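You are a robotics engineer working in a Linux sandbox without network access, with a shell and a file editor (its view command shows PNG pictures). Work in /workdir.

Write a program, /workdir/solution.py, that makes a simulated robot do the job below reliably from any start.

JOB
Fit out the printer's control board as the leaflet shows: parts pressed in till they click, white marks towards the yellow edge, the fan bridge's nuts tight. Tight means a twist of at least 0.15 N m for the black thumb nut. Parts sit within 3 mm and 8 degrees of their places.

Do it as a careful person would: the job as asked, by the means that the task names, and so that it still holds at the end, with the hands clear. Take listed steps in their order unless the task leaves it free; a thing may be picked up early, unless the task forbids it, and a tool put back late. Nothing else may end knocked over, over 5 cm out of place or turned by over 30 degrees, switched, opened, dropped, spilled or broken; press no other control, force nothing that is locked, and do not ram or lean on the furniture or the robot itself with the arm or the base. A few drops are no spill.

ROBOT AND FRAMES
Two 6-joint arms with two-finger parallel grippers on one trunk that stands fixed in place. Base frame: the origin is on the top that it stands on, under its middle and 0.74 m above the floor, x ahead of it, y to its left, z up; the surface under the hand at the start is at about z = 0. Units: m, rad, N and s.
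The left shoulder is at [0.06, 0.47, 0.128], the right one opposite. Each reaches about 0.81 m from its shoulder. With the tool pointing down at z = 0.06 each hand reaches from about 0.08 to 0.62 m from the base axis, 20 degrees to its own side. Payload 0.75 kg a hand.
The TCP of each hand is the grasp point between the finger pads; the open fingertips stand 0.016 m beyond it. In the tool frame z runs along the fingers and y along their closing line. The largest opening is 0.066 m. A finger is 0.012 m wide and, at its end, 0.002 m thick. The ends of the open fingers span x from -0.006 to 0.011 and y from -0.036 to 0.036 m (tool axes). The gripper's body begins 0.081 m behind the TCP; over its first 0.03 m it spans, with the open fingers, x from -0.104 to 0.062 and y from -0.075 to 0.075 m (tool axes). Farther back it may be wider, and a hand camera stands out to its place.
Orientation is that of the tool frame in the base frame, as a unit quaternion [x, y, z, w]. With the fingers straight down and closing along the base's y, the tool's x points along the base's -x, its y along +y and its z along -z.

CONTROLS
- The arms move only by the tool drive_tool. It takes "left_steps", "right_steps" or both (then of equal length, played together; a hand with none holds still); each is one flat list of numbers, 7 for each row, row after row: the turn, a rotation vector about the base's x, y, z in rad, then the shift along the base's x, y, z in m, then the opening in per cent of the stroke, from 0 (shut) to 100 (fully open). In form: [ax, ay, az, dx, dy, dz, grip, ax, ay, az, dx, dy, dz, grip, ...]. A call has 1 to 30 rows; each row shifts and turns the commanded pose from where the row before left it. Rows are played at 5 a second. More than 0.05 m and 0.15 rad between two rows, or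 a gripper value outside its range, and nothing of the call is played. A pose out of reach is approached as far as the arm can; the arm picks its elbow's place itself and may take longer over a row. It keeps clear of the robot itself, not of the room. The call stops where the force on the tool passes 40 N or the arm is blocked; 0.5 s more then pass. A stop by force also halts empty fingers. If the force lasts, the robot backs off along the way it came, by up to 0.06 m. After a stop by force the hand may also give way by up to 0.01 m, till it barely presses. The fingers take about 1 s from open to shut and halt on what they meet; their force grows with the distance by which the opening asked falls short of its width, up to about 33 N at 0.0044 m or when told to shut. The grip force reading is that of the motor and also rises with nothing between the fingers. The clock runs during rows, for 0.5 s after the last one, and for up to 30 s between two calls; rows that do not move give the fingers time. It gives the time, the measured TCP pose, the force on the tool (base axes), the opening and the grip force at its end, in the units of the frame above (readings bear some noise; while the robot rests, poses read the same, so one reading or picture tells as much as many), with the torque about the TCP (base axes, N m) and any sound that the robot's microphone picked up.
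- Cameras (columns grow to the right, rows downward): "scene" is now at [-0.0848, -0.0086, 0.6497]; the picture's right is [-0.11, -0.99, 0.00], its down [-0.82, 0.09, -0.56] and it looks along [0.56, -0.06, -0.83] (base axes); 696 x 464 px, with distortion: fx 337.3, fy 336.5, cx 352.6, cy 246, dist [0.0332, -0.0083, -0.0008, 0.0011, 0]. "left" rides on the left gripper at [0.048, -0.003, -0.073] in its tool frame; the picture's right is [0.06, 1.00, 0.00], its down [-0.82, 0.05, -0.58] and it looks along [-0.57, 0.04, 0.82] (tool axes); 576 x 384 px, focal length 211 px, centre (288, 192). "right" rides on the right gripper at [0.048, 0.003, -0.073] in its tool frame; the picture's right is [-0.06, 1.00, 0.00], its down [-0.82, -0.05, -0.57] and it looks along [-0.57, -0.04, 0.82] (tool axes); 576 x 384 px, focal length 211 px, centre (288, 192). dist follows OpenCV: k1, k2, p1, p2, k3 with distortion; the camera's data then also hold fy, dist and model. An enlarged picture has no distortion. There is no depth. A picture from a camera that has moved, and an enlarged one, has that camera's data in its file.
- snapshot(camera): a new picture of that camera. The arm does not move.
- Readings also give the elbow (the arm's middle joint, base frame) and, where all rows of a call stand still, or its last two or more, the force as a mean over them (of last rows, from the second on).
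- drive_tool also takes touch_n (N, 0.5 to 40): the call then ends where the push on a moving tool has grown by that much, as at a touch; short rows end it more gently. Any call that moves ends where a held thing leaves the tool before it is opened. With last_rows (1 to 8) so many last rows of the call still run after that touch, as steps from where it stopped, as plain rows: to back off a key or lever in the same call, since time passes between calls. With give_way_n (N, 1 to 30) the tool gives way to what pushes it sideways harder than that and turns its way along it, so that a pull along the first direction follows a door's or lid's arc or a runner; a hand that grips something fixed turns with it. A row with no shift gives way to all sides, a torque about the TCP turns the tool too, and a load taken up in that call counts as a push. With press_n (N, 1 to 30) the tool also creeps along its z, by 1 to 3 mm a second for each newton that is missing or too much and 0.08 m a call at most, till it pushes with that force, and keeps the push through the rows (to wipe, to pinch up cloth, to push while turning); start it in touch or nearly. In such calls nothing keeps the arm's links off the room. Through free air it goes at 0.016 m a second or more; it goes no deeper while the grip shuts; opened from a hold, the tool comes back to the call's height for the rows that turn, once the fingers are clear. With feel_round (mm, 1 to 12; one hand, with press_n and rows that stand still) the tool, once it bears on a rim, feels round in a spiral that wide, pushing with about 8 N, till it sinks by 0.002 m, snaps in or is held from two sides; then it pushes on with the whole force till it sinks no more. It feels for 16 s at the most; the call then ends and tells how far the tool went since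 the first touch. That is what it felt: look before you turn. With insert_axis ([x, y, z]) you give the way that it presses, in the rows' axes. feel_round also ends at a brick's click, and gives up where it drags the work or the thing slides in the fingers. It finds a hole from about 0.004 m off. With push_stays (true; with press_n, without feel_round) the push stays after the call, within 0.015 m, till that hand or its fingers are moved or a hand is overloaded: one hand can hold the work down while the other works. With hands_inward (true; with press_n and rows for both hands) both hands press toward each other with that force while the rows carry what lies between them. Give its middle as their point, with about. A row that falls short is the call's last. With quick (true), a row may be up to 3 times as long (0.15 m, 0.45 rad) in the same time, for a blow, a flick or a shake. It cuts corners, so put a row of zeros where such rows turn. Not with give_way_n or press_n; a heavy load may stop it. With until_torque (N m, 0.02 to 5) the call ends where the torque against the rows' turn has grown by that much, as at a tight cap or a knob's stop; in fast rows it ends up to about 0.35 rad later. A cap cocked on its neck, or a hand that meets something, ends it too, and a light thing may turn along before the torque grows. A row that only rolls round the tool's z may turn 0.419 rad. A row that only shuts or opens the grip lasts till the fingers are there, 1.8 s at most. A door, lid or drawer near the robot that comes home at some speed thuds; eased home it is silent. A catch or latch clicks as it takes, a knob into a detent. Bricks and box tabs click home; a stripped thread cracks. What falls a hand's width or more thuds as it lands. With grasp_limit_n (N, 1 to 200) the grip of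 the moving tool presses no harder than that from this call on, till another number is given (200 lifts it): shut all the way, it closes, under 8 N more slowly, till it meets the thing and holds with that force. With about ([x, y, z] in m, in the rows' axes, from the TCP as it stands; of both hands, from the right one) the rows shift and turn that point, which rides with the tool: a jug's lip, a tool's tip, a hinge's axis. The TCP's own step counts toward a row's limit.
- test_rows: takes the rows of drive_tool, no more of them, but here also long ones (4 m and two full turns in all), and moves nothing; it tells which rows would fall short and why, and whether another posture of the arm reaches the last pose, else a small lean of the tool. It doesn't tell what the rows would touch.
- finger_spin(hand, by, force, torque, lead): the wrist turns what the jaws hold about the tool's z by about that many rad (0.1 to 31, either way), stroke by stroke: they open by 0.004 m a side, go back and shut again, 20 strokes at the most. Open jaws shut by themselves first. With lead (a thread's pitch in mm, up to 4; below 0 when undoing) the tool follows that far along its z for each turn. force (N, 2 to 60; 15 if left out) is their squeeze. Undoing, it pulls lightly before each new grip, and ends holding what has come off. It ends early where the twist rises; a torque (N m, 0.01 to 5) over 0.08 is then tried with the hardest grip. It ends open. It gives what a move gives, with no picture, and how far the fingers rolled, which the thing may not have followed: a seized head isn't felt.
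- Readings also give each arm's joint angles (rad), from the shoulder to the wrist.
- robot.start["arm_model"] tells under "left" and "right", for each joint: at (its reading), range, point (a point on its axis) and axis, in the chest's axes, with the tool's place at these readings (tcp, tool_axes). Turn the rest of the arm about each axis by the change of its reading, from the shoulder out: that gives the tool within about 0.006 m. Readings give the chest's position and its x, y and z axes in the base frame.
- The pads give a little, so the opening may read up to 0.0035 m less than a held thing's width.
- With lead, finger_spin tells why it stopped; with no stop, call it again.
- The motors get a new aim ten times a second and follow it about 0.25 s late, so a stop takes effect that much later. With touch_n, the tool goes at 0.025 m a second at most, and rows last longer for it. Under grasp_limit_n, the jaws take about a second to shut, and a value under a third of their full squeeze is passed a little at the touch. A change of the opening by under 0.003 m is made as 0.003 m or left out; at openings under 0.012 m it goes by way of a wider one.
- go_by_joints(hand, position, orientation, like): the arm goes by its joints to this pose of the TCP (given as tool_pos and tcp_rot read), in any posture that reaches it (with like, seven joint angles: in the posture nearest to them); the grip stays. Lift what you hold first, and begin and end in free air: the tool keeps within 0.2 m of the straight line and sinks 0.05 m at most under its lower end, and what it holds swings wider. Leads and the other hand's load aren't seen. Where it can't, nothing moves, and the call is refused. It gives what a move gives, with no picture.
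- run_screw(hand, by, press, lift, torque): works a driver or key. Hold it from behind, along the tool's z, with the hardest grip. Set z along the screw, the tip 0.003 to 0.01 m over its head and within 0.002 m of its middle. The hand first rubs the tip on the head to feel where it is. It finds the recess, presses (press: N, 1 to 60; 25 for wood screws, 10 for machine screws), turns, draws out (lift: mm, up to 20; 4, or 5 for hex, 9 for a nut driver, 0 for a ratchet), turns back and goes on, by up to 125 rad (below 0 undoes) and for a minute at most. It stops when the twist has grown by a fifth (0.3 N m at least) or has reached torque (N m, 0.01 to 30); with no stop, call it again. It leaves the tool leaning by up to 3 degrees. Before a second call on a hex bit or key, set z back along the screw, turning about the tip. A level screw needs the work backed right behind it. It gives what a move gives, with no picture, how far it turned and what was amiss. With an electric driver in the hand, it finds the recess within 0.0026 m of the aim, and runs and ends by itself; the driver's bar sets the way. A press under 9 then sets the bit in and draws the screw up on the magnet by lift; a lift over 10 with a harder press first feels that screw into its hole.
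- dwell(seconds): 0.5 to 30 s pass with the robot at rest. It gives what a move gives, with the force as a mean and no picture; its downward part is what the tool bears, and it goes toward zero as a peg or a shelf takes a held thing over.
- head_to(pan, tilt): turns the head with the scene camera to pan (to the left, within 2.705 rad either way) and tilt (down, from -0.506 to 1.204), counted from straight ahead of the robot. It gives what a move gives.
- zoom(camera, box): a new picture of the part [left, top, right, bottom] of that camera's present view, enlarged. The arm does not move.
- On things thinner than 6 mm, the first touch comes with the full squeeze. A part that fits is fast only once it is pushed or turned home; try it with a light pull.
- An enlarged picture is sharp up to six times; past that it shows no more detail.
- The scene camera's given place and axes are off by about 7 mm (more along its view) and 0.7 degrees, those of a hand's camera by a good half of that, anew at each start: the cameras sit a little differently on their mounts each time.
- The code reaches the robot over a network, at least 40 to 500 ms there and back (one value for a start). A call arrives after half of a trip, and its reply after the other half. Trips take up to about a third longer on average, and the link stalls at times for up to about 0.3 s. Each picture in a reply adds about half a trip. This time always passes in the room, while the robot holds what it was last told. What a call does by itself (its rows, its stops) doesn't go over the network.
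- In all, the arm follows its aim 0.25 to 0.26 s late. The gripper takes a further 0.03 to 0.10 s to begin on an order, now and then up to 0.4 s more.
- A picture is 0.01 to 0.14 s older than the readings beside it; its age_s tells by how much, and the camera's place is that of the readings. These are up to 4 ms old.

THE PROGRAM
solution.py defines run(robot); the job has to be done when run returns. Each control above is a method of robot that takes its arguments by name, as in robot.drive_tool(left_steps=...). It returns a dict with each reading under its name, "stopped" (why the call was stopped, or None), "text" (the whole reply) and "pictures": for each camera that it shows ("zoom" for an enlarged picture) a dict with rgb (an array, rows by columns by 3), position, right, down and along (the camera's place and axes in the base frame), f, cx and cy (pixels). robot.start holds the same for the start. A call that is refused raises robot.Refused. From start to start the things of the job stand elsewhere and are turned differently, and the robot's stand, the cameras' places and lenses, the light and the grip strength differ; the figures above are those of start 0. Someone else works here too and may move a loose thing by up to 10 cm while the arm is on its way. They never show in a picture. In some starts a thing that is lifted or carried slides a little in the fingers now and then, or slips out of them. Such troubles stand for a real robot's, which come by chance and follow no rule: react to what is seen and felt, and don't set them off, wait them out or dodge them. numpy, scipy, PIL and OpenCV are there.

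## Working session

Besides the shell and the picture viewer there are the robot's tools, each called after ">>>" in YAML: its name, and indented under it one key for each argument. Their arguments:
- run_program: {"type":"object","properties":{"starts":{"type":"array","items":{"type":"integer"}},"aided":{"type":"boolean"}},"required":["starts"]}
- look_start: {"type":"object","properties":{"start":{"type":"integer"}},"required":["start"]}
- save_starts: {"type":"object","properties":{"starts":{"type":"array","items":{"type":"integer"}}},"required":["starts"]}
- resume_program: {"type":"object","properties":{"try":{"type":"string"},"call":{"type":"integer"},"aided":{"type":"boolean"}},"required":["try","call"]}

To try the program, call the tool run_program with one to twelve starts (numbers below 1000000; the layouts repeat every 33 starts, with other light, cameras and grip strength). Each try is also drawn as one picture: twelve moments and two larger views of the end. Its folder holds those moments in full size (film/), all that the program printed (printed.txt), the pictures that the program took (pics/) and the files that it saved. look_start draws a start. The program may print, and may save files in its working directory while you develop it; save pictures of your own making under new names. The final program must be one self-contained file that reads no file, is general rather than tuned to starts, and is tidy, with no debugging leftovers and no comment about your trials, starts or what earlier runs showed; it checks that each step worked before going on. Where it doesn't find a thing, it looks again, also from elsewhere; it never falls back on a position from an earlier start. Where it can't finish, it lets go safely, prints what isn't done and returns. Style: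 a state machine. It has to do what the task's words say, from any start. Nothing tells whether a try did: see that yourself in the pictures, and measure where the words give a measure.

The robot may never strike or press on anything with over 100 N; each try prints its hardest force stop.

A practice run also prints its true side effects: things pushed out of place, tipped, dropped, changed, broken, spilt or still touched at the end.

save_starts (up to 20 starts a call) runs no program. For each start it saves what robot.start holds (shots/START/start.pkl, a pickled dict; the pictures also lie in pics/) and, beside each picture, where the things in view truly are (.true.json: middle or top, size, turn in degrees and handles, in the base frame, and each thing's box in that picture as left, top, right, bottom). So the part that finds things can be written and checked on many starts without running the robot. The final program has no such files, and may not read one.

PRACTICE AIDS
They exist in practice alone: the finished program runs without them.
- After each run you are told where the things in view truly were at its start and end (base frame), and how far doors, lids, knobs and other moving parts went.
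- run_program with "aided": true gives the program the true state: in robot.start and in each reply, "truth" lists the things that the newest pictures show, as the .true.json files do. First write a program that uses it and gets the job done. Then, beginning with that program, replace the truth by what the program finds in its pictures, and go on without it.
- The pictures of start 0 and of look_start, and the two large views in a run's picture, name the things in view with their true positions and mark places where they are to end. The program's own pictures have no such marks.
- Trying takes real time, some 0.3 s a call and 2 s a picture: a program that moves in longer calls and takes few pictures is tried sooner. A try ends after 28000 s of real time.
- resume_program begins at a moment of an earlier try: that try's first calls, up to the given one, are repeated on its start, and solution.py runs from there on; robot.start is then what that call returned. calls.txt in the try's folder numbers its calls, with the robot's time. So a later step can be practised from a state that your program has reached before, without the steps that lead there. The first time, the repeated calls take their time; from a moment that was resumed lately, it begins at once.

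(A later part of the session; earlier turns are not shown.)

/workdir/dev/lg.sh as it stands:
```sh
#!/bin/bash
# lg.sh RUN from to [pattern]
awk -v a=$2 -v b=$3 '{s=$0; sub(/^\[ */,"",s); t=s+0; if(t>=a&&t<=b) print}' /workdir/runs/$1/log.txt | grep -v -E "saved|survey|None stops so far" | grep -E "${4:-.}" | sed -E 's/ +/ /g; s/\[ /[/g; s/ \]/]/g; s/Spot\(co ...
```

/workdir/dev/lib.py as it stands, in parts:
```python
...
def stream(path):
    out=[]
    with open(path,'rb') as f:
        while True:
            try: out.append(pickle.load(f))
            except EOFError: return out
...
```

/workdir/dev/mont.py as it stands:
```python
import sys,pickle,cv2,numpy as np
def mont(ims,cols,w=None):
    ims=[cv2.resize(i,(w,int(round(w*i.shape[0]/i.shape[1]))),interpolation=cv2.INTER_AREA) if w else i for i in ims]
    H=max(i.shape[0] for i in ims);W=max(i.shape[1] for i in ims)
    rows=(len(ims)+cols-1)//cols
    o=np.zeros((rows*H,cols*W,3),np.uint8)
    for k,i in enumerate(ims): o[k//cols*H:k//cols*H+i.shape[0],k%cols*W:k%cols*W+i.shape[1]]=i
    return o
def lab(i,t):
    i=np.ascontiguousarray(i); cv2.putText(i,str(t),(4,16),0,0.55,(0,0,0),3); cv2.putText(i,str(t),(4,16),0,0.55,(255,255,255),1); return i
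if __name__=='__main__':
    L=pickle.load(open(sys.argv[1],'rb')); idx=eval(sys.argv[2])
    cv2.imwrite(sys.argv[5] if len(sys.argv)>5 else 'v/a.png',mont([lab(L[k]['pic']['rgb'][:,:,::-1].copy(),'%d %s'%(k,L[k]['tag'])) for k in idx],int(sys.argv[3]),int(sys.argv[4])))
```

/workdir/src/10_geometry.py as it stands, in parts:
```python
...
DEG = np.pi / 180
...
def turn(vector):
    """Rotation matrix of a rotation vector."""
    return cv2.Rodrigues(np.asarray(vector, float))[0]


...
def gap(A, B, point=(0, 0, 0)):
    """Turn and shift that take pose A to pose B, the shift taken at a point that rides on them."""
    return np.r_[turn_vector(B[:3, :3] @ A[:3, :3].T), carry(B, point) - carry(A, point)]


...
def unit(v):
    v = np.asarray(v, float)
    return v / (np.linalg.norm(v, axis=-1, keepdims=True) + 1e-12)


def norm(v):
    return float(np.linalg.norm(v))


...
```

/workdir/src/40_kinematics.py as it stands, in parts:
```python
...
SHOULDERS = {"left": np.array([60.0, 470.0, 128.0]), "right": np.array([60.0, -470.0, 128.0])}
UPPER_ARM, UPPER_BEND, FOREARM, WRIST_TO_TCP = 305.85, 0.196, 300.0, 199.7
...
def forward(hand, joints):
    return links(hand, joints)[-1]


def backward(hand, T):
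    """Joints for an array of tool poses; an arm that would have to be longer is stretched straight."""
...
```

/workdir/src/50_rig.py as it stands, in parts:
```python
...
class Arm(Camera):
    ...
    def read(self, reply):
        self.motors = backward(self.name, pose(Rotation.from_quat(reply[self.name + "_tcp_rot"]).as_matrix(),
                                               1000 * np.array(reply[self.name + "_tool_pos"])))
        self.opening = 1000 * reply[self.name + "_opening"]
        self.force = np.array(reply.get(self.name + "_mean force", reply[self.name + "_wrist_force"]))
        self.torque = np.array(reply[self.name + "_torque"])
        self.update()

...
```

```bash
cd /tmp && cat /workdir/dev/lib.py | head -30; cat > /workdir/dev/cmd.py <<'EOF'
exec(open('/workdir/dev/lib.py').read())
run,a,b,h=sys.argv[1],int(sys.argv[2]),int(sys.argv[3]),sys.argv[4]
C=None
for c in stream('/workdir/runs/%s/calls.pkl'%run):
    A=c['arms'][h]; M=forward(h,A['motors']); spans=[0]
    if C is None: C=M.copy()
    if h+'_steps' in c['args']:
        spans=[]
        for r in np.reshape(c['args'][h+'_steps'],(-1,7)):
            C[:3,:3]=turn(r[:3])@C[:3,:3]; C[:3,3]+=1000*r[3:6]; spans.append(norm(C[:3,3]-WRIST_TO_TCP*C[:3,2]-SHOULDERS[h]))
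    if c['stopped']: C=M.copy()
    if a<=c['n']<=b:
        g=gap(M,C); q=backward(h,C)
        print(c['n'],'%.1f'%c['clock'],len(spans),'z %.1f'%A['tool'][2,3],'cmd-meas',(g[:3]/DEG).round(1),g[3:].round(1),'span cmd %.1f max %.1f meas %.1f'%(spans[-1],max(spans),norm(M[:3,3]-WRIST_TO_TCP*M[:3,2]-SHOULDERS[h])),'dq',(1000*(q-A['motors'])).round(0),'e %.2f %.2f'%(A['motors'][2],A['joints'][2]),(c['stopped'] or '')[:20])
EOF
python3 /workdir/dev/cmd.py 042_start83 1120 1240 left | sed -E 's/ +/ /g'
```

```text
import sys,pickle,time,glob,json; sys.path.insert(0,'/workdir/dev')
for _f in sorted(glob.glob('/workdir/src/*.py')): exec(compile(open(_f).read(),_f,'exec'))
from mont import mont,lab
np.set_printoptions(precision=2,suppress=True,linewidth=160)
def show(pic,scale=1,gamma=0.75): return cv2.resize((np.clip(pic.rgb[:,:,::-1]*0.85,0,1)**gamma*255).astype('u1'),None,fx=scale,fy=scale,interpolation=cv2.INTER_CUBIC)
def over(im,shape,pic,T,scale=1,colour=(255,255,0),size=10):
    s=shape.sight(inverse(T)[:3,3],np.array([[0,0,1.]]),1,None,3000); Pc=carry(T,s.edge)
    for u in (pic.project(Pc[Pc[:,2]>5])+.5)*scale-.5:
        if np.abs(u).max()<5000: cv2.circle(im,tuple(int(x) for x in np.round(u*16)),size,colour,-1,cv2.LINE_AA,4)
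    return im
def draw(shape,pic,T,scale=1): return over(show(pic,scale),shape,pic,T,scale)
def tool_of(r,h): return pose(Rotation.from_quat(r[h+'_tcp_rot']).as_matrix(),1000*np.array(r[h+'_tool_pos']))
def stream(path):
    out=[]
    with open(path,'rb') as f:
        while True:
            try: out.append(pickle.load(f))
            except EOFError: return out
class Lazy(dict):
    def __missing__(self,k):
        if k!='P': raise KeyError(k)
        return Picture((self['rgb'] if 'rgb' in self else cv2.imdecode(self['jpg'],1)).astype('f')/np.asarray(self['white'],'f'),self['focal'],self['centre'],self['camera'])
def pics(run):
    out=stream('/workdir/runs/%s/pics.pkl'%run)
    return [Lazy(d) for d in out]
KIND={k.name:k for v in list(globals().values()) for k in (v.values() if isinstance(v,dict) else v if isinstance(v,list) else [v]) if isinstance(k,Kind)}
def sheet(run,sel=None,cols=4,w=440,out='v/a.png'):
    L=pics(run); ims=[]
    for k,d in enumerate(L):
        if sel is not None and not (sel(d) if callable(sel) else d['n'] in sel): continue
1122 2088.4 2 z 134.0 cmd-meas [-0.3 -0.5 -0.2] [ 0.3 -3.7 5.1] span cmd 555.1 max 555.1 meas 552.2 dq [ -5. 5. -24. 5. 9. -3.] e 1.04 1.05 
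1123 2089.6 2 z 131.6 cmd-meas [0.1 0.1 0.2] [-0.7 -0.5 1.7] span cmd 553.3 max 553.3 meas 552.2 dq [-2. 2. -9. 1. 10. -6.] e 1.04 1.05 
1124 2090.8 2 z 131.7 cmd-meas [-1.4 -1. -0.2] [ 1.2 -0.7 17.7] span cmd 553.3 max 553.3 meas 551.7 dq [ 2. -24. -13. -2. 7. 5.] e 1.05 1.05 
1125 2092.0 2 z 130.9 cmd-meas [-1.1 -1.2 -0.2] [-0.7 -1.4 16.7] span cmd 552.6 max 552.6 meas 551.3 dq [ -4. -24. -10. 6. 6. -1.] e 1.05 1.05 
1126 2093.2 2 z 128.5 cmd-meas [ 0. 0. -0.1] [-1.8 -1.5 2.1] span cmd 551.7 max 551.7 meas 550.7 dq [-4. 1. -8. 1. 8. -3.] e 1.06 1.06 
1127 2094.3 2 z 128.4 cmd-meas [-0.1 0.5 -0.6] [-3.8 -2.4 0.3] span cmd 550.8 max 550.8 meas 550.1 dq [-5. 2. -5. -9. 7. 5.] e 1.06 1.06 
1128 2095.5 2 z 128.4 cmd-meas [-0.1 0.5 -0.6] [-4.8 -2.6 -1.7] span cmd 550.5 max 550.5 meas 550.8 dq [ -6. 2. 2. -10. 0. 6.] e 1.06 1.06 
1129 2096.8 3 z 128.4 cmd-meas [ 1.8 0.9 -0.2] [-3.4 2.9 -9.2] span cmd 549.6 max 549.6 meas 549.8 dq [-4. 14. 1. 6. 20. -2.] e 1.06 1.07 
1131 2098.7 2 z 127.5 cmd-meas [ 1.9 0.3 -1.5] [-2.5 3. -8.3] span cmd 549.7 max 549.7 meas 549.9 dq [-4. 12. 2. 10. 18. 21.] e 1.06 1.07 
1134 2101.1 2 z 127.4 cmd-meas [-0.4 -0.4 -0.3] [-2.8 -2.1 7.6] span cmd 550.5 max 550.5 meas 549.5 dq [-7. -9. -8. 2. 8. -3.] e 1.07 1.07 
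1135 2102.3 1 z 127.3 cmd-meas [-0.4 -0.5 -0.1] [-0.2 -0.7 7.7] span cmd 550.5 max 550.5 meas 549.4 dq [-2. -9. -8. 4. 7. -1.] e 1.07 1.07 
1136 2103.9 4 z 136.8 cmd-meas [-0.3 -0.6 -0. ] [-0.2 -1.5 5.3] span cmd 599.7 max 599.7 meas 598.7 dq [ -4. 2. -23. 6. 10. -2.] e 0.50 0.51 
1137 2105.0 2 z 135.6 cmd-meas [-0.8 -0.9 0.3] [ 0.4 -0.6 12.5] span cmd 599.5 max 599.6 meas 598.3 dq [ -2. -8. -26. 5. 14. -5.] e 0.51 0.51 
1138 2107.6 9 z 128.3 cmd-meas [-2.6 -1.7 0. ] [-0.2 -1. 19.7] span cmd 589.7 max 599.4 meas 592.7 dq [ -1. -59. 45. -0. -41. -3.] e 0.61 0.62 
1140 2109.6 2 z 125.7 cmd-meas [-2.7 -1.6 -0.2] [-0.4 -0.8 19.5] span cmd 582.8 max 582.8 meas 586.3 dq [ -1. -57. 43. -3. -41. 0.] e 0.71 0.71 
1141 2110.7 2 z 129.2 cmd-meas [-1.5 -0.8 0.1] [ 1.1 -0.1 5.2] span cmd 589.4 max 589.4 meas 592.5 dq [ 2. -34. 47. -2. -42. -0.] e 0.62 0.62 
1142 2111.9 2 z 127.8 cmd-meas [-1. -1.1 -0.3] [-0.6 -0.6 2.2] span cmd 588.4 max 588.4 meas 592.4 dq [ -4. -35. 59. 7. -49. -1.] e 0.62 0.62 
1143 2113.3 1 z 127.5 cmd-meas [-1. -1. -0.4] [-1.5 -0.8 2.5] span cmd 588.4 max 588.4 meas 592.3 dq [ -5. -35. 58. 4. -47. 0.] e 0.62 0.62 
1144 2114.5 2 z 127.5 cmd-meas [-0.5 -0.2 -0. ] [-1.4 0.8 -2.5] span cmd 588.0 max 588.0 meas 592.0 dq [ -1. -26. 58. -1. -41. -2.] e 0.62 0.63 
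1145 2119.0 19 z 125.9 cmd-meas [-0. -0.9 -0.6] [-0.8 1.8 -0.9] span cmd 590.2 max 597.8 meas 594.1 dq [ -4. -30. 61. 12. -39. 6.] e 0.59 0.59 
1146 2120.2 2 z 126.2 cmd-meas [-1.4 -1.9 0.2] [ 0.3 -0.4 10.8] span cmd 592.9 max 592.9 meas 596.1 dq [ -5. -48. 55. 15. -45. -10.] e 0.56 0.56 
1147 2121.4 1 z 121.5 cmd-meas [-1.6 -1.9 0.1] [ 0.4 -1. 15.4] span cmd 592.9 max 592.9 meas 594.6 dq [ -5. -42. 28. 13. -27. -6.] e 0.58 0.59 
1148 2122.8 3 z 139.2 cmd-meas [-1. -1.2 0.1] [ 1.3 -1.4 4.6] span cmd 597.9 max 597.9 meas 599.6 dq [ -2. -28. 38. 8. -37. -4.] e 0.48 0.49 
1149 2123.9 2 z 137.7 cmd-meas [-1.7 -2. 0.1] [ 0.2 -0.5 12.7] span cmd 597.7 max 597.8 meas 601.0 dq [ -5. -60. 73. 12. -56. -5.] e 0.45 0.45 
1150 2127.6 14 z 130.8 cmd-meas [-2.6 -1.5 0. ] [-0.4 -1.1 19.7] span cmd 595.4 max 605.1 meas 597.9 dq [ -0. -60. 48. -4. -41. -3.] e 0.52 0.52 
1152 2129.6 2 z 124.5 cmd-meas [-3.2 -1.8 -0.3] [-0.9 -1.4 19.8] span cmd 587.9 max 587.9 meas 592.8 dq [ -1. -74. 73. -5. -64. 2.] e 0.61 0.62 
1153 2130.8 2 z 126.6 cmd-meas [-2.7 -1.8 -0.3] [-0.4 -0.8 19.8] span cmd 587.7 max 587.7 meas 591.4 dq [ -1. -63. 53. -0. -47. 2.] e 0.63 0.64 
1154 2132.0 2 z 128.4 cmd-meas [-1.6 -0.7 -0.1] [-1.1 -1.9 5.3] span cmd 589.3 max 589.3 meas 592.3 dq [ -2. -33. 46. -5. -42. -2.] e 0.62 0.62 
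1155 2133.2 2 z 128.2 cmd-meas [-1.2 -0.8 0.2] [-0.6 -0.8 3.8] span cmd 589.5 max 589.5 meas 592.7 dq [ -2. -32. 48. -0. -41. -6.] e 0.61 0.62 
1156 2134.5 1 z 127.8 cmd-meas [-1.5 -0.7 -0. ] [-0.7 -1.8 4.2] span cmd 589.5 max 589.5 meas 592.4 dq [ -2. -31. 44. -4. -41. -3.] e 0.62 0.62 
1157 2135.7 2 z 127.8 cmd-meas [-0.3 0. 0.1] [-1.7 1.2 -3.5] span cmd 588.1 max 588.1 meas 591.9 dq [ -0. -23. 55. -4. -36. -4.] e 0.63 0.63 
1158 2140.2 19 z 126.3 cmd-meas [ 0. -0.7 -0.5] [-0.8 2.3 -2. ] span cmd 590.4 max 597.9 meas 594.6 dq [ -3. -32. 67. 10. -42. 5.] e 0.58 0.59 
1159 2141.5 2 z 126.4 cmd-meas [-1.1 -1.8 0.3] [-0.2 -0.1 10.1] span cmd 593.4 max 593.4 meas 596.4 dq [ -6. -45. 52. 15. -40. -10.] e 0.55 0.55 
1160 2142.7 1 z 126.4 cmd-meas [-1.3 -1.5 0. ] [-0.6 -0.4 10.1] span cmd 593.4 max 593.4 meas 596.3 dq [ -5. -44. 50. 10. -39. -6.] e 0.55 0.56 
1161 2143.9 2 z 136.7 cmd-meas [-1. -1.1 0.1] [ 0.8 -0.4 5.2] span cmd 597.8 max 597.8 meas 599.9 dq [ -1. -33. 45. 6. -37. -3.] e 0.48 0.48 
1162 2145.0 2 z 138.0 cmd-meas [-1.4 -1.6 0.1] [ 0.5 -0.6 10.4] span cmd 597.7 max 597.8 meas 600.1 dq [ -3. -46. 53. 9. -43. -5.] e 0.47 0.47 
1163 2148.7 14 z 130.1 cmd-meas [-2.6 -1.9 0.2] [-0.1 -0.8 18.3] span cmd 595.4 max 605.1 meas 599.0 dq [ -2. -70. 71. 2. -57. -7.] e 0.50 0.50 
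1165 2150.8 2 z 122.8 cmd-meas [-2.9 -1.9 -0.1] [ 0.1 -0.9 19.3] span cmd 585.4 max 585.4 meas 589.6 dq [ -1. -65. 57. -0. -53. -1.] e 0.66 0.66 
1166 2152.0 2 z 124.4 cmd-meas [-1.6 -1.1 -0.1] [-0.1 -1.8 6. ] span cmd 586.7 max 586.7 meas 589.8 dq [ -2. -34. 43. -0. -44. -2.] e 0.66 0.66 
1167 2153.1 2 z 125.4 cmd-meas [-1.5 -1. 0.3] [ 0.3 -1.6 4.5] span cmd 587.2 max 587.2 meas 590.4 dq [ -1. -31. 44. 0. -44. -8.] e 0.65 0.65 
1168 2154.3 1 z 125.5 cmd-meas [-1.4 -0.9 -0.3] [-1.4 -2.5 4.4] span cmd 587.2 max 587.2 meas 590.3 dq [ -4. -30. 42. -0. -42. -1.] e 0.65 0.65 
1169 2155.5 2 z 125.5 cmd-meas [-2.1 -1.2 0.2] [ 0.7 -1. 10.4] span cmd 586.8 max 586.8 meas 590.3 dq [ 1. -44. 48. -3. -46. -5.] e 0.65 0.65 
1170 2160.1 19 z 124.6 cmd-meas [-1.7 -2. -0.1] [ 2.3 0.2 11.3] span cmd 589.1 max 596.7 meas 592.8 dq [ -1. -49. 56. 12. -51. -0.] e 0.61 0.62 
1171 2161.3 2 z 124.7 cmd-meas [-1.2 -1.7 0.4] [ 0.8 -1. 10.8] span cmd 591.7 max 591.7 meas 593.3 dq [ -5. -32. 25. 14. -27. -11.] e 0.60 0.61 
1172 2162.5 1 z 126.4 cmd-meas [-1.4 -1.7 -0.1] [ 0.8 -1.5 9.1] span cmd 591.7 max 591.7 meas 594.0 dq [ -4. -35. 37. 11. -38. -3.] e 0.59 0.60 
1173 2163.7 2 z 135.5 cmd-meas [-1.3 -1.3 0.3] [ 0.7 -0.7 5. ] span cmd 597.9 max 597.9 meas 601.0 dq [ -2. -46. 71. 5. -56. -8.] e 0.45 0.45 
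1174 2164.8 2 z 131.3 cmd-meas [-2. -2.1 0.4] [ 0.2 -0.7 15.7] span cmd 597.9 max 597.9 meas 600.9 dq [ -4. -64. 70. 11. -54. -10.] e 0.45 0.46 
1175 2168.4 14 z 127.9 cmd-meas [-2.8 -1.8 0.5] [-0.4 -1.1 19.1] span cmd 595.5 max 605.2 meas 599.1 dq [ -1. -71. 72. -2. -58. -12.] e 0.49 0.50 
1177 2170.4 2 z 122.8 cmd-meas [-2.9 -1.7 0. ] [ 0.6 -1. 19.7] span cmd 586.1 max 586.1 meas 589.5 dq [ 1. -59. 46. -3. -46. -1.] e 0.66 0.67 
1178 2171.6 2 z 126.9 cmd-meas [-1.5 -1. -0.1] [ 1.5 -1.5 4.4] span cmd 589.1 max 589.1 meas 591.7 dq [ 1. -28. 38. -0. -42. 0.] e 0.63 0.63 
1179 2172.7 2 z 125.1 cmd-meas [-1.3 -1.2 -0.1] [ 1.6 -1.3 3.7] span cmd 589.4 max 589.4 meas 592.0 dq [ -1. -27. 38. 4. -42. 0.] e 0.62 0.63 
1180 2173.9 1 z 123.8 cmd-meas [-1.6 -1.2 0.1] [ 0.5 -0.9 5. ] span cmd 589.4 max 589.4 meas 593.4 dq [ -1. -41. 61. 2. -54. -5.] e 0.60 0.61 
1181 2175.1 2 z 123.8 cmd-meas [-1.9 -1.2 0.1] [ 2. -0.7 9.6] span cmd 590.5 max 590.5 meas 593.1 dq [ 3. -38. 40. -1. -41. -1.] e 0.61 0.61 
1182 2179.8 19 z 123.1 cmd-meas [-1.6 -1.9 -0. ] [ 1.9 -0.5 10.3] span cmd 592.7 max 600.3 meas 595.7 dq [ -2. -45. 51. 13. -47. -3.] e 0.56 0.57 
1183 2180.9 2 z 123.2 cmd-meas [-1.1 -1.8 0.1] [ 2.1 -0.7 10. ] span cmd 595.0 max 595.0 meas 596.5 dq [ -3. -32. 27. 16. -29. -5.] e 0.55 0.55 
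1184 2182.1 1 z 128.4 cmd-meas [-1.3 -1.6 0.1] [ 0.9 -1. 4.8] span cmd 595.0 max 595.0 meas 598.5 dq [ -3. -43. 67. 10. -57. -7.] e 0.51 0.51 
1185 2183.3 2 z 151.4 cmd-meas [-1.4 -1.4 0.2] [ 0.2 -1.1 5.1] span cmd 598.7 max 598.7 meas 602.2 dq [ -3. -54. 88. 7. -67. -7.] e 0.42 0.42 
1186 2184.5 2 z 141.8 cmd-meas [-0.9 -1.3 -0.1] [-0.3 -0.9 5. ] span cmd 598.6 max 598.6 meas 601.3 dq [ -5. -42. 65. 10. -49. -3.] e 0.44 0.45 
1187 2188.0 14 z 127.2 cmd-meas [-2.7 -1.7 0.5] [-1.4 -1.1 19.7] span cmd 596.4 max 606.1 meas 600.2 dq [ -3. -77. 80. -2. -60. -13.] e 0.47 0.47 
1189 2189.9 2 z 118.1 cmd-meas [-1.7 -1.1 -0.5] [-3.8 -2.8 7.9] span cmd 586.6 max 586.6 meas 590.6 dq [ -8. -44. 56. -1. -47. -1.] e 0.65 0.65 
1190 2191.1 2 z 117.9 cmd-meas [-1. -0.6 -0.6] [-4.7 -4.5 1. ] span cmd 589.4 max 589.4 meas 591.8 dq [-11. -21. 36. -1. -35. -1.] e 0.63 0.63 
1191 2192.4 2 z 127.8 cmd-meas [-2.3 -1.4 0.2] [ 0.2 -1. 13.3] span cmd 590.5 max 590.5 meas 594.0 dq [ -0. -53. 55. -2. -50. -6.] e 0.59 0.60 
1192 2193.6 2 z 117.9 cmd-meas [-2.5 -1.4 0.4] [ 2.6 0.3 16.1] span cmd 588.4 max 588.4 meas 591.4 dq [ 5. -52. 43. -3. -41. -4.] e 0.63 0.64 
1193 2195.0 1 z 118.2 cmd-meas [-2.2 -1.3 0.3] [ 1.3 -0.7 15.8] span cmd 588.4 max 588.4 meas 590.6 dq [ 2. -44. 31. -2. -31. -4.] e 0.65 0.65 
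1194 2196.1 2 z 118.1 cmd-meas [-1.8 -1.1 0.3] [ 1.4 -0.5 9.3] span cmd 587.8 max 587.8 meas 590.5 dq [ 2. -37. 38. -2. -37. -4.] e 0.65 0.65 
1195 2197.6 19 z 118.1 cmd-meas [0. 0. 0.] [0. 0. 0.] span cmd 590.0 max 597.6 meas 590.7 dq [ 0. 0. 0. -0. 0. 0.] e 0.64 0.65 stopped in row 3 (le
1196 2198.6 1 z 118.2 cmd-meas [ 0.1 0. -1.4] [-0. 0. -0.1] span cmd 590.7 max 590.7 meas 590.6 dq [-0. 0. -0. 0. 0. 24.] e 0.65 0.65 
1197 2199.6 1 z 118.2 cmd-meas [ 0.1 0. -1.1] [-0.1 0. -0.1] span cmd 590.7 max 590.7 meas 590.6 dq [-0. 1. -1. 1. 1. 20.] e 0.65 0.65 
1198 2200.6 1 z 118.2 cmd-meas [ 0. -0.1 -1.5] [-0.1 0.1 -0.1] span cmd 590.7 max 590.7 meas 590.9 dq [-0. -2. 4. 1. -3. 27.] e 0.64 0.64 
1199 2201.5 1 z 118.1 cmd-meas [ 0.2 -0.1 -1.5] [-0.2 0.1 -0. ] span cmd 590.7 max 590.7 meas 590.5 dq [-1. 1. -2. 3. 3. 26.] e 0.65 0.65 
1200 2202.5 1 z 118.1 cmd-meas [ 0.3 -0.2 -1.3] [-0. 0.3 0. ] span cmd 590.7 max 590.7 meas 590.5 dq [-2. 1. -2. 6. 3. 22.] e 0.65 0.65 
1201 2203.6 1 z 118.1 cmd-meas [ 0.1 -0.3 -1.4] [-0.1 0.3 0. ] span cmd 590.7 max 590.7 meas 591.2 dq [-2. -4. 8. 6. -5. 22.] e 0.64 0.64 
1202 2204.6 1 z 118.1 cmd-meas [ 0.4 -0.5 -1.5] [-0.2 0.4 0. ] span cmd 590.7 max 590.7 meas 591.0 dq [-4. -3. 5. 10. -2. 23.] e 0.64 0.64 
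1203 2205.5 1 z 118.1 cmd-meas [ 0.4 -0.4 -1.9] [-0.2 0.4 0. ] span cmd 590.7 max 590.7 meas 590.9 dq [-3. -2. 4. 9. -1. 31.] e 0.64 0.65 
1204 2206.5 1 z 118.1 cmd-meas [ 0.1 -0.6 -1.5] [-0.2 0.6 0.1] span cmd 590.7 max 590.7 meas 592.1 dq [ -3. -12. 22. 10. -15. 25.] e 0.62 0.63 
1205 2207.5 1 z 118.1 cmd-meas [ 0.4 -0.5 -1.7] [-0.2 0.7 0.1] span cmd 590.7 max 590.7 meas 591.4 dq [-3. -6. 11. 11. -6. 28.] e 0.63 0.64 
1206 2208.4 1 z 118.1 cmd-meas [ 0.4 -0.5 -1.4] [-0.1 0.7 0.1] span cmd 590.7 max 590.7 meas 591.3 dq [-3. -5. 10. 11. -5. 23.] e 0.64 0.64 
1207 2209.5 1 z 118.1 cmd-meas [ 0.2 -0.7 -1.5] [-0.2 0.8 0.1] span cmd 590.7 max 590.7 meas 592.2 dq [ -4. -13. 24. 12. -15. 24.] e 0.62 0.63 
1208 2210.7 2 z 118.0 cmd-meas [ 0.3 -0.3 0.1] [-0.1 -0. 0.1] span cmd 592.2 max 592.2 meas 591.8 dq [-3. 3. -6. 7. 5. -4.] e 0.63 0.63 
1209 2211.9 1 z 121.0 cmd-meas [ 0.5 -0.3 -0.9] [ 0. -0.1 -2.9] span cmd 592.2 max 592.2 meas 592.4 dq [-3. 4. 3. 9. -3. 13.] e 0.62 0.62 
1210 2213.2 3 z 134.6 cmd-meas [ 0.6 -0.5 -0.9] [-1.3 -1.4 -4.2] span cmd 598.9 max 598.9 meas 599.4 dq [ -8. 2. 11. 13. -10. 10.] e 0.49 0.49 
1211 2214.4 2 z 139.0 cmd-meas [ 0.2 -0.5 -0.6] [-0.6 -0. -2.2] span cmd 598.7 max 598.8 meas 600.3 dq [ -4. -15. 35. 10. -24. 7.] e 0.47 0.47 
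1212 2215.9 3 z 134.9 cmd-meas [-0.8 0.6 -0.6] [-1.1 -0.1 1.7] span cmd 598.7 max 598.7 meas 599.6 dq [ 4. -14. 21. -16. -13. 11.] e 0.48 0.49 
1214 2218.0 2 z 121.5 cmd-meas [-1.5 0.1 -0.8] [-1.9 -0.1 11.5] span cmd 593.2 max 593.2 meas 594.4 dq [ 3. -31. 20. -17. -11. 14.] e 0.58 0.59 
1215 2219.2 2 z 124.7 cmd-meas [-1.5 0.3 -0.7] [-0.7 1.4 11. ] span cmd 593.1 max 593.1 meas 594.5 dq [ 7. -32. 23. -20. -10. 16.] e 0.58 0.59 
1216 2220.3 2 z 125.3 cmd-meas [-2. -0. -0.6] [ 0.5 -0.4 10.1] span cmd 592.9 max 592.9 meas 594.5 dq [ 7. -32. 26. -20. -23. 16.] e 0.58 0.59 
1217 2221.6 2 z 124.2 cmd-meas [-1.5 -0. -0.6] [-1.2 0.4 10.3] span cmd 592.7 max 592.7 meas 594.4 dq [ 4. -33. 27. -15. -16. 13.] e 0.59 0.59 
1218 2222.8 1 z 124.0 cmd-meas [-1.7 -0.1 -0.4] [ 1.2 0.6 10.5] span cmd 592.7 max 592.7 meas 594.0 dq [ 8. -30. 21. -16. -18. 13.] e 0.59 0.60 
1219 2224.0 2 z 124.0 cmd-meas [-0.9 0.5 -0.8] [-1.1 0.5 3.4] span cmd 592.6 max 592.6 meas 594.2 dq [ 5. -19. 25. -17. -15. 16.] e 0.59 0.59 
1220 2228.6 19 z 123.2 cmd-meas [-2.4 0.3 -1.1] [0.1 1.4 4.2] span cmd 592.6 max 592.6 meas 598.4 dq [ 11. -62. 105. -27. -74. 27.] e 0.51 0.51 
1221 2229.8 2 z 123.7 cmd-meas [-1.8 0.1 -0.5] [-0.1 0.7 3.4] span cmd 597.0 max 597.0 meas 601.3 dq [ 7. -57. 99. -19. -67. 11.] e 0.44 0.44 
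1222 2231.0 1 z 122.4 cmd-meas [-2.3 0.4 -0.9] [-0.5 -0.8 4.6] span cmd 597.0 max 597.0 meas 601.0 dq [ 8. -54. 88. -28. -65. 19.] e 0.45 0.45 
1223 2232.4 3 z 137.2 cmd-meas [-2.9 -0.4 -0.7] [-0.4 1. 10.2] span cmd 597.1 max 598.2 meas 603.3 dq [ 9. -99. 155. -24. -103. 13.] e 0.38 0.38 
1224 2233.6 2 z 142.9 cmd-meas [-1.9 0.3 -0.8] [-1.3 0.1 -2.1] span cmd 597.3 max 597.3 meas 603.2 dq [ 6. -75. 152. -24. -101. 13.] e 0.38 0.39 
1225 2237.4 14 z 136.5 cmd-meas [-1.1 0.2 -0.9] [-1.4 -1. 4.3] span cmd 597.3 max 597.3 meas 598.2 dq [ 2. -18. 20. -14. -15. 14.] e 0.51 0.52 
1227 2239.7 3 z 122.9 cmd-meas [-1.5 -0.2 -1. ] [-2. -1.1 10.6] span cmd 583.8 max 587.8 meas 585.2 dq [ 1. -28. 17. -13. -14. 17.] e 0.72 0.72 
1228 2240.9 2 z 124.9 cmd-meas [-0.2 1. -0.7] [-0.6 -1.5 -3.6] span cmd 589.7 max 589.7 meas 588.9 dq [ 4. 12. -12. -18. 5. 14.] e 0.67 0.67 
1229 2242.1 2 z 123.5 cmd-meas [-0.5 1.1 -0.7] [ 0.7 -0.5 -3.7] span cmd 591.1 max 591.1 meas 591.0 dq [ 8. 7. -2. -21. -3. 18.] e 0.64 0.64 
1230 2243.4 1 z 123.6 cmd-meas [-0.6 0.8 -0.6] [ 1. 0.3 -3.8] span cmd 591.1 max 591.1 meas 592.2 dq [ 8. -2. 16. -18. -15. 17.] e 0.62 0.63 
1231 2244.6 2 z 123.7 cmd-meas [-0.9 0.6 -0.7] [-0. -0.6 2.1] span cmd 591.9 max 591.9 meas 592.3 dq [ 6. -7. 6. -18. -7. 15.] e 0.62 0.62 
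1232 2249.1 19 z 123.0 cmd-meas [-2.5 0.2 -1.9] [ 0.1 -0.2 2.8] span cmd 591.9 max 591.9 meas 597.4 dq [ 9. -56. 96. -27. -75. 37.] e 0.53 0.53 
1233 2250.3 2 z 123.1 cmd-meas [-1.8 0.2 -0.4] [ 0. -0.5 2.5] span cmd 597.1 max 597.1 meas 600.5 dq [ 6. -43. 74. -20. -56. 9.] e 0.46 0.47 
1234 2251.5 1 z 128.8 cmd-meas [-1.9 0.7 -0.9] [-1.1 -0.9 -3.3] span cmd 597.1 max 597.1 meas 602.0 dq [ 7. -54. 115. -29. -82. 15.] e 0.42 0.43 
1235 2252.7 2 z 147.0 cmd-meas [-2.1 0.9 -0.8] [-0.6 0.7 -2.5] span cmd 598.2 max 598.2 meas 604.0 dq [ 11. -79. 160. -34. -103. 15.] e 0.35 0.36 
1236 2253.8 2 z 142.6 cmd-meas [-1.6 0.7 -0.8] [-0.8 0.9 -4.5] span cmd 598.4 max 598.4 meas 604.3 dq [ 9. -81. 173. -27. -109. 14.] e 0.34 0.34 
1237 2255.5 14 z 141.0 cmd-meas [ -0.9 1.3 -114.8] [ 0.4 -1.9 -2.9] span cmd 598.4 max 598.4 meas 605.9 dq [ 3. -155. 314. -15. -202. -4283.] e 0.20 0.20 
1239 2260.0 16 z 118.1 cmd-meas [ 4.7 -0.7 -115.2] [-1.3 -3. 1.9] span cmd 586.2 max 597.4 meas 589.4 dq [ -14. -26. 44. 24. -46. 1999.] e 0.66 0.67 
1240 2265.2 22 z 118.5 cmd-meas [ -0.8 2.7 -116.9] [-10.5 -9.1 -6.7] span cmd 593.0 max 593.0 meas 599.7 dq [ -17. -56. 128. -21. -106. -4264.] e 0.48 0.48 
```

```bash
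cd /tmp && cat > /workdir/dev/rolls.py <<'EOF'
exec(open('/workdir/dev/lib.py').read())
for run in sorted(glob.glob('/workdir/runs/'+sys.argv[1]+'_start*')):
    L=stream(run+'/calls.pkl'); out=[]; last=None; stops={'left':0,'right':0}
    for p,c in zip(L,L[1:]):
        for h in ('left','right'):
            if h+'_steps' in c['args']:
                R=np.reshape(c['args'][h+'_steps'],(-1,7)); ang=norm(R[:,:3].sum(0))
                if ang>5 and np.abs(R[:,3:6]).max()==0 and 'until_torque' not in c['args']:
                    A,B=p['arms'][h],c['arms'][h]; d=B['tool'][:3,2]-A['tool'][:3,2]; ax=unit(R[0,:3])*np.sign(-R[0,2])
                    if (h,stops[h])!=last: out.append('\n     %s s%d e%.2f:'%(h[0],stops[h],A['motors'][2])); last=(h,stops[h])
                    out.append('%.1f/%.0f'%(norm(d)/DEG,B['tool'][2,3]-A['tool'][2,3]))
                if c['stopped']: stops[h]+=1
    print(run[-11:],*out)
EOF
python3 /workdir/dev/rolls.py '04[12]'
```

```text
041_start67 
     r s0 e1.42: 0.3/3 0.4/3 0.3/3 0.1/3 0.4/2 
     l s0 e0.86: 1.5/-2 1.7/2 1.3/3 1.8/4 1.5/6 1.3/5
041_start68 
     r s0 e1.19: 0.0/4 0.4/2 0.1/3 0.1/3 0.2/0 0.1/2 
     l s2 e1.14: 0.7/-9 0.8/-4 0.9/-2 0.7/-5 0.8/-5 0.8/-5
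041_start69 
     r s0 e1.20: 0.0/2 0.4/2 0.2/1 0.4/1 0.5/2 0.2/2 
     l s1 e1.17: 0.6/-6 0.8/-4 0.8/-5 0.9/-3 0.8/-3 1.0/-3
041_start70 
     r s0 e1.32: 0.3/1 0.3/-1 0.1/-1 0.1/1 0.4/3 0.1/0 
     l s1 e0.72: 1.1/-8 1.1/-11 1.3/-6 1.3/-3 1.0/-7 1.0/-3
041_start71 
     r s1 e0.86: 0.6/-4 1.3/4 1.2/3 2.0/9 1.1/-1 1.3/-0 
     l s0 e1.34: 0.3/2 0.3/3 0.1/3 0.2/3 0.2/0 0.2/1
041_start72 
     r s0 e1.20: 0.3/2 0.3/2 0.2/1 0.5/0 0.6/2 0.1/2 
     l s0 e1.14: 0.5/0 0.2/-0 0.5/1 0.5/1 0.3/-0 0.3/-1
041_start73 
     r s0 e1.21: 0.4/5 0.5/2 0.4/4 0.1/4 0.3/3 0.3/3 
     l s0 e1.11: 0.3/1 0.4/1 0.3/1 0.2/0 0.1/0 0.1/1
041_start74 
     r s0 e1.18: 0.1/0 0.6/-3 0.5/-1 0.3/0 0.4/-1 0.3/-1 
     l s0 e1.11: 0.2/-0 0.4/0 0.0/-1 0.5/0 0.4/1 0.1/-1
042_start75 
     r s1 e1.18: 2.0/0 1.9/-1 2.0/-0 1.9/2 1.9/2 1.7/3 
     l s0 e1.18: 0.4/-7 0.2/-2 0.7/-2 0.5/-2 0.4/-1 0.7/1
042_start79 
     r s0 e1.20: 0.1/3 0.3/4 0.3/3 0.2/3 0.6/8 0.3/1 
     l s2 e1.11: 0.8/-1 0.8/-1 0.7/-1 0.7/1 1.0/2 0.7/3
042_start81 
     r s0 e1.15: 0.5/0 0.5/0 0.6/1 0.8/-0 0.5/2 0.6/0 
     l s1 e1.18: 0.7/2 0.9/2 1.0/1 0.8/1 0.9/2 0.7/4
042_start82 
     r s0 e0.84: 0.4/0 0.3/1 0.6/3 0.4/3 0.4/2 0.2/2 
     l s0 e1.42: 0.4/4 0.6/4 0.2/3 0.2/4 0.4/1 0.2/3
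042_start83 
     l s0 e0.45: 0.3/-7 0.8/-8 0.4/-3 1.1/-15 
     l s1 e0.38: 0.8/-6 1.6/-2 
     l s2 e0.47: 1.3/-3
042_start84 
     r s0 e1.17: 0.4/-0 0.2/-1 0.1/1 0.2/1 0.2/0 
     l s0 e1.20: 0.4/-3 0.2/-1 0.2/-1 0.0/-1 0.1/0 0.1/0
042_start85 
     r s0 e1.39: 0.3/0 0.2/1 0.4/2 0.3/1 0.6/2 0.3/2 
     l s1 e0.92: 1.0/5 1.3/3 1.3/5 1.5/5 1.3/2 1.3/3
042_start86 
     r s0 e1.54: 0.3/1 0.1/-0 0.2/1 0.2/1 0.1/2 0.2/-0 
     r s1 e0.43: 1.8/11 1.7/9 1.7/9 1.9/10 2.1/15 1.8/10
```

```bash
cd /workdir; for r in runs/04[012]_start*; do echo -n "$(basename $r): "; awk '/STATE tighten/{s=""} /roll 0.05/{match($0,/T [-0-9.]+/); s=s" "substr($0,RSTART+2,RLENGTH-2)} /STATE check_nut/{printf "%s |", s}' $r/log.txt; echo; done
```

```text
040_start52:  0.23 0.25 0.31 0.33 | 0.21 0.25 0.27 0.32 |
040_start58:  0.16 0.17 0.21 0.24 0.25 0.33 0.30 | 0.32 0.40 |
040_start59:  0.16 0.24 0.23 0.25 0.31 0.37 | 0.21 0.21 0.22 0.26 0.33 |
040_start61:  0.17 0.17 0.24 0.28 0.28 | 0.16 0.23 0.21 0.29 0.27 |
040_start62:  0.19 0.22 0.25 0.24 0.29 0.33 | 0.15 0.12 0.18 0.19 0.29 0.28 |
040_start63:  0.15 0.37 0.45 | 0.15 0.14 0.19 0.22 0.26 0.29 0.27 |
040_start64:  0.21 0.22 0.27 0.27 | 0.13 0.25 0.31 0.35 |
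040_start65:  0.20 0.22 0.20 0.30 0.32 | 0.21 0.25 0.28 0.32 |
041_start67:  0.15 0.34 0.38 | 0.15 0.15 0.19 0.23 0.23 0.24 0.27 0.33 |
041_start68:  0.18 0.21 0.23 0.27 0.25 0.32 0.34 | 0.20 0.22 0.25 0.27 0.23 0.21 0.19 0.23 |
041_start69:  0.11 0.28 0.33 | 0.17 0.20 0.11 0.22 0.23 0.27 0.31 |
041_start70:  0.18 0.29 0.30 | 0.16 0.17 0.20 0.27 0.25 |
041_start71:  0.21 0.25 0.31 0.33 | 0.15 0.24 0.22 0.28 0.25 0.32 0.31 |
041_start72:  0.17 0.12 0.23 0.20 0.26 0.32 | 0.17 0.17 0.18 0.25 0.30 0.30 |
041_start73:  0.22 0.28 0.28 | 0.15 0.13 0.17 0.22 0.24 0.26 0.30 |
041_start74:  0.18 0.24 0.26 0.30 0.32 | 0.18 0.28 0.26 0.30 0.22 0.16 0.28 0.31 |
042_start75:  0.13 0.17 0.21 0.26 0.19 0.18 0.22 0.32 0.31 | 0.16 0.27 0.29 |
042_start79:  0.16 0.17 0.18 0.20 0.24 0.28 0.28 | 0.21 0.36 0.44 |
042_start81:  0.21 0.24 0.23 0.21 0.18 0.24 0.29 0.33 | 0.19 0.20 0.19 0.23 0.24 0.21 0.20 |
042_start82:  0.17 0.19 0.22 0.19 0.21 0.28 0.26 0.33 0.38 | 0.16 0.24 0.24 0.28 0.31 |
042_start83: 
042_start84:  0.13 0.17 0.21 0.22 0.27 0.31 | 0.12 0.19 0.15 0.19 0.21 0.23 0.33 0.34 |
042_start85:  0.29 0.35 | 0.19 0.22 0.21 0.18 0.27 0.27 |
042_start86:  0.22 0.40 0.42 | 0.00 0.08 0.14 0.26 0.38 0.50 |
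```

```bash
cd /workdir && grep -n "TROUBLE\|stopped" runs/042_start75/log.txt runs/042_start85/log.txt runs/042_start86/log.txt | cut -c1-200; dev/lg.sh 042_start75 0 130 | head -40
```

```text
runs/042_start75/log.txt:16:[  80 #36] TROUBLE the views of the right camera do not agree
runs/042_start75/log.txt:625:[1270 #752]    reply drive_tool stopped in row 1 (right hand): the force on the tool passed its limit at 46 N (the readings are from after the stop); the commanded pose is
runs/042_start75/log.txt:628:[1273 #754] TROUBLE the yellow fuse was missed
runs/042_start75/log.txt:996:[1958 #1189]    reply drive_tool stopped in row 7 (right hand): the torque grew by the amount asked; the commanded pose is now the measured one stopped in row 7 (right han
runs/042_start75/log.txt:1029:[2009 #1223] TROUBLE the thumb nut had to be set down
runs/042_start75/log.txt:1111:[2196 #1338]    reply drive_tool stopped in row 10 (left hand): the torque grew by the amount asked; the commanded pose is now the measured one stopped in row 10 (left ha
runs/042_start85/log.txt:293:[ 600 #347] TROUBLE the processor is not as it was
runs/042_start85/log.txt:298:[ 614 #354] TROUBLE the processor is not where it was
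runs/042_start85/log.txt:392:[ 792 #464]    reply drive_tool stopped in row 3 (left hand): the force on the tool passed its limit at 40 N (the readings are from after the stop); the commanded pose is 
runs/042_start85/log.txt:409:[ 818 #490] TROUBLE a pose is out of reach
runs/042_start85/log.txt:502:[ 986 #605] TROUBLE a pose is out of reach
runs/042_start85/log.txt:1135:[2167 #1335]    reply drive_tool stopped in row 8 (right hand): the torque grew by the amount asked; the commanded pose is now the measured one stopped in row 8 (right ha
runs/042_start85/log.txt:1164:[2219 #1366] TROUBLE the thumb nut had to be set down
runs/042_start85/log.txt:1255:[2415 #1495]    reply drive_tool stopped in row 8 (left hand): the torque grew by the amount asked; the commanded pose is now the measured one stopped in row 8 (left hand
runs/042_start86/log.txt:114:[ 253 #157] TROUBLE a pose is out of reach
runs/042_start86/log.txt:122:[ 270 #168] TROUBLE the blue driver had to be set down
runs/042_start86/log.txt:383:[ 713 #461] TROUBLE the wireless module is not where it was
runs/042_start86/log.txt:445:[ 826 #548] TROUBLE the wireless module does not sit home
runs/042_start86/log.txt:782:[1448 #923] TROUBLE the green terminal block was missed
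runs/042_start86/log.txt:860:[1591 #1014] TROUBLE the green terminal block was missed
runs/042_start86/log.txt:881:[1614 #1033] TROUBLE the green terminal block was missed
runs/042_start86/log.txt:1163:[2142 #1355]    reply drive_tool stopped in row 8 (right hand): the torque grew by the amount asked; the commanded pose is now the measured one stopped in row 8 (right ha
runs/042_start86/log.txt:1264:[2331 #1484]    reply drive_tool stopped in row 6 (right hand): the torque grew by the amount asked; the commanded pose is now the measured one stopped in row 6 (right ha
runs/042_start86/log.txt:1288:[2356 #1508]    reply drive_tool stopped in row 2 (right hand): the torque grew by the amount asked; the commanded pose is now the measured one stopped in row 2 (right ha
[7 #2] STATE calibrate blue driver cpu 1
[12 #8] board view left e 0.63 c 0.86 seen 3167 surprise 2.1
[19 #10] board view left e 0.67 c 0.94 seen 3435 surprise 1.3
[24 #12] board view left e 0.63 c 0.94 seen 3051 surprise 2.7
[30 #14] board view left e 0.68 c 0.90 seen 3381 surprise 2.5
[34 #16] board view left e 0.65 c 0.88 seen 3229 surprise 2.0
[39 #18] board view left e 0.62 c 0.88 seen 2471 surprise 1.4
[46 #20] grip left 60.0 -> 60.1
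[48 #22] grip left 22.0 -> 22.0
[51 #26] board view right e 0.71 c 0.87 seen 3050 surprise 2.5
[58 #28] board view right e 0.72 c 0.80 seen 2283 surprise 1.8
[63 #30] board view right e 0.76 c 0.95 seen 3349 surprise 3.1
[67 #32] board view right e 0.68 c 0.93 seen 3097 surprise 2.6
[73 #34] board view right e 0.66 c 0.90 seen 2505 surprise 1.9
[80 #36] board view right e 0.71 c 0.93 seen 3550 surprise 7.5
[80 #36] TROUBLE the views of the right camera do not agree
[80 #36] STATE recover blue driver cpu 5
[80 #36] STATE calibrate blue driver cpu 5
[92 #43] board view left e 0.64 c 0.89 seen 2989 surprise 1.8
[98 #45] board view left e 0.63 c 0.91 seen 3389 surprise 1.3
[102 #47] board view left e 0.66 c 0.94 seen 2970 surprise 2.2
[106 #49] board view left e 0.66 c 0.65 seen 2771 surprise 4.4
[110 #51] board view left e 0.58 c 0.88 seen 2816 surprise 2.2
[114 #53] board view left e 0.66 c 0.92 seen 3425 surprise 1.0
[123 #56] grip left 60.0 -> 59.5
[125 #58] grip left 22.0 -> 21.6
[129 #62] board view right e 0.69 c 0.78 seen 3392 surprise 2.7
```

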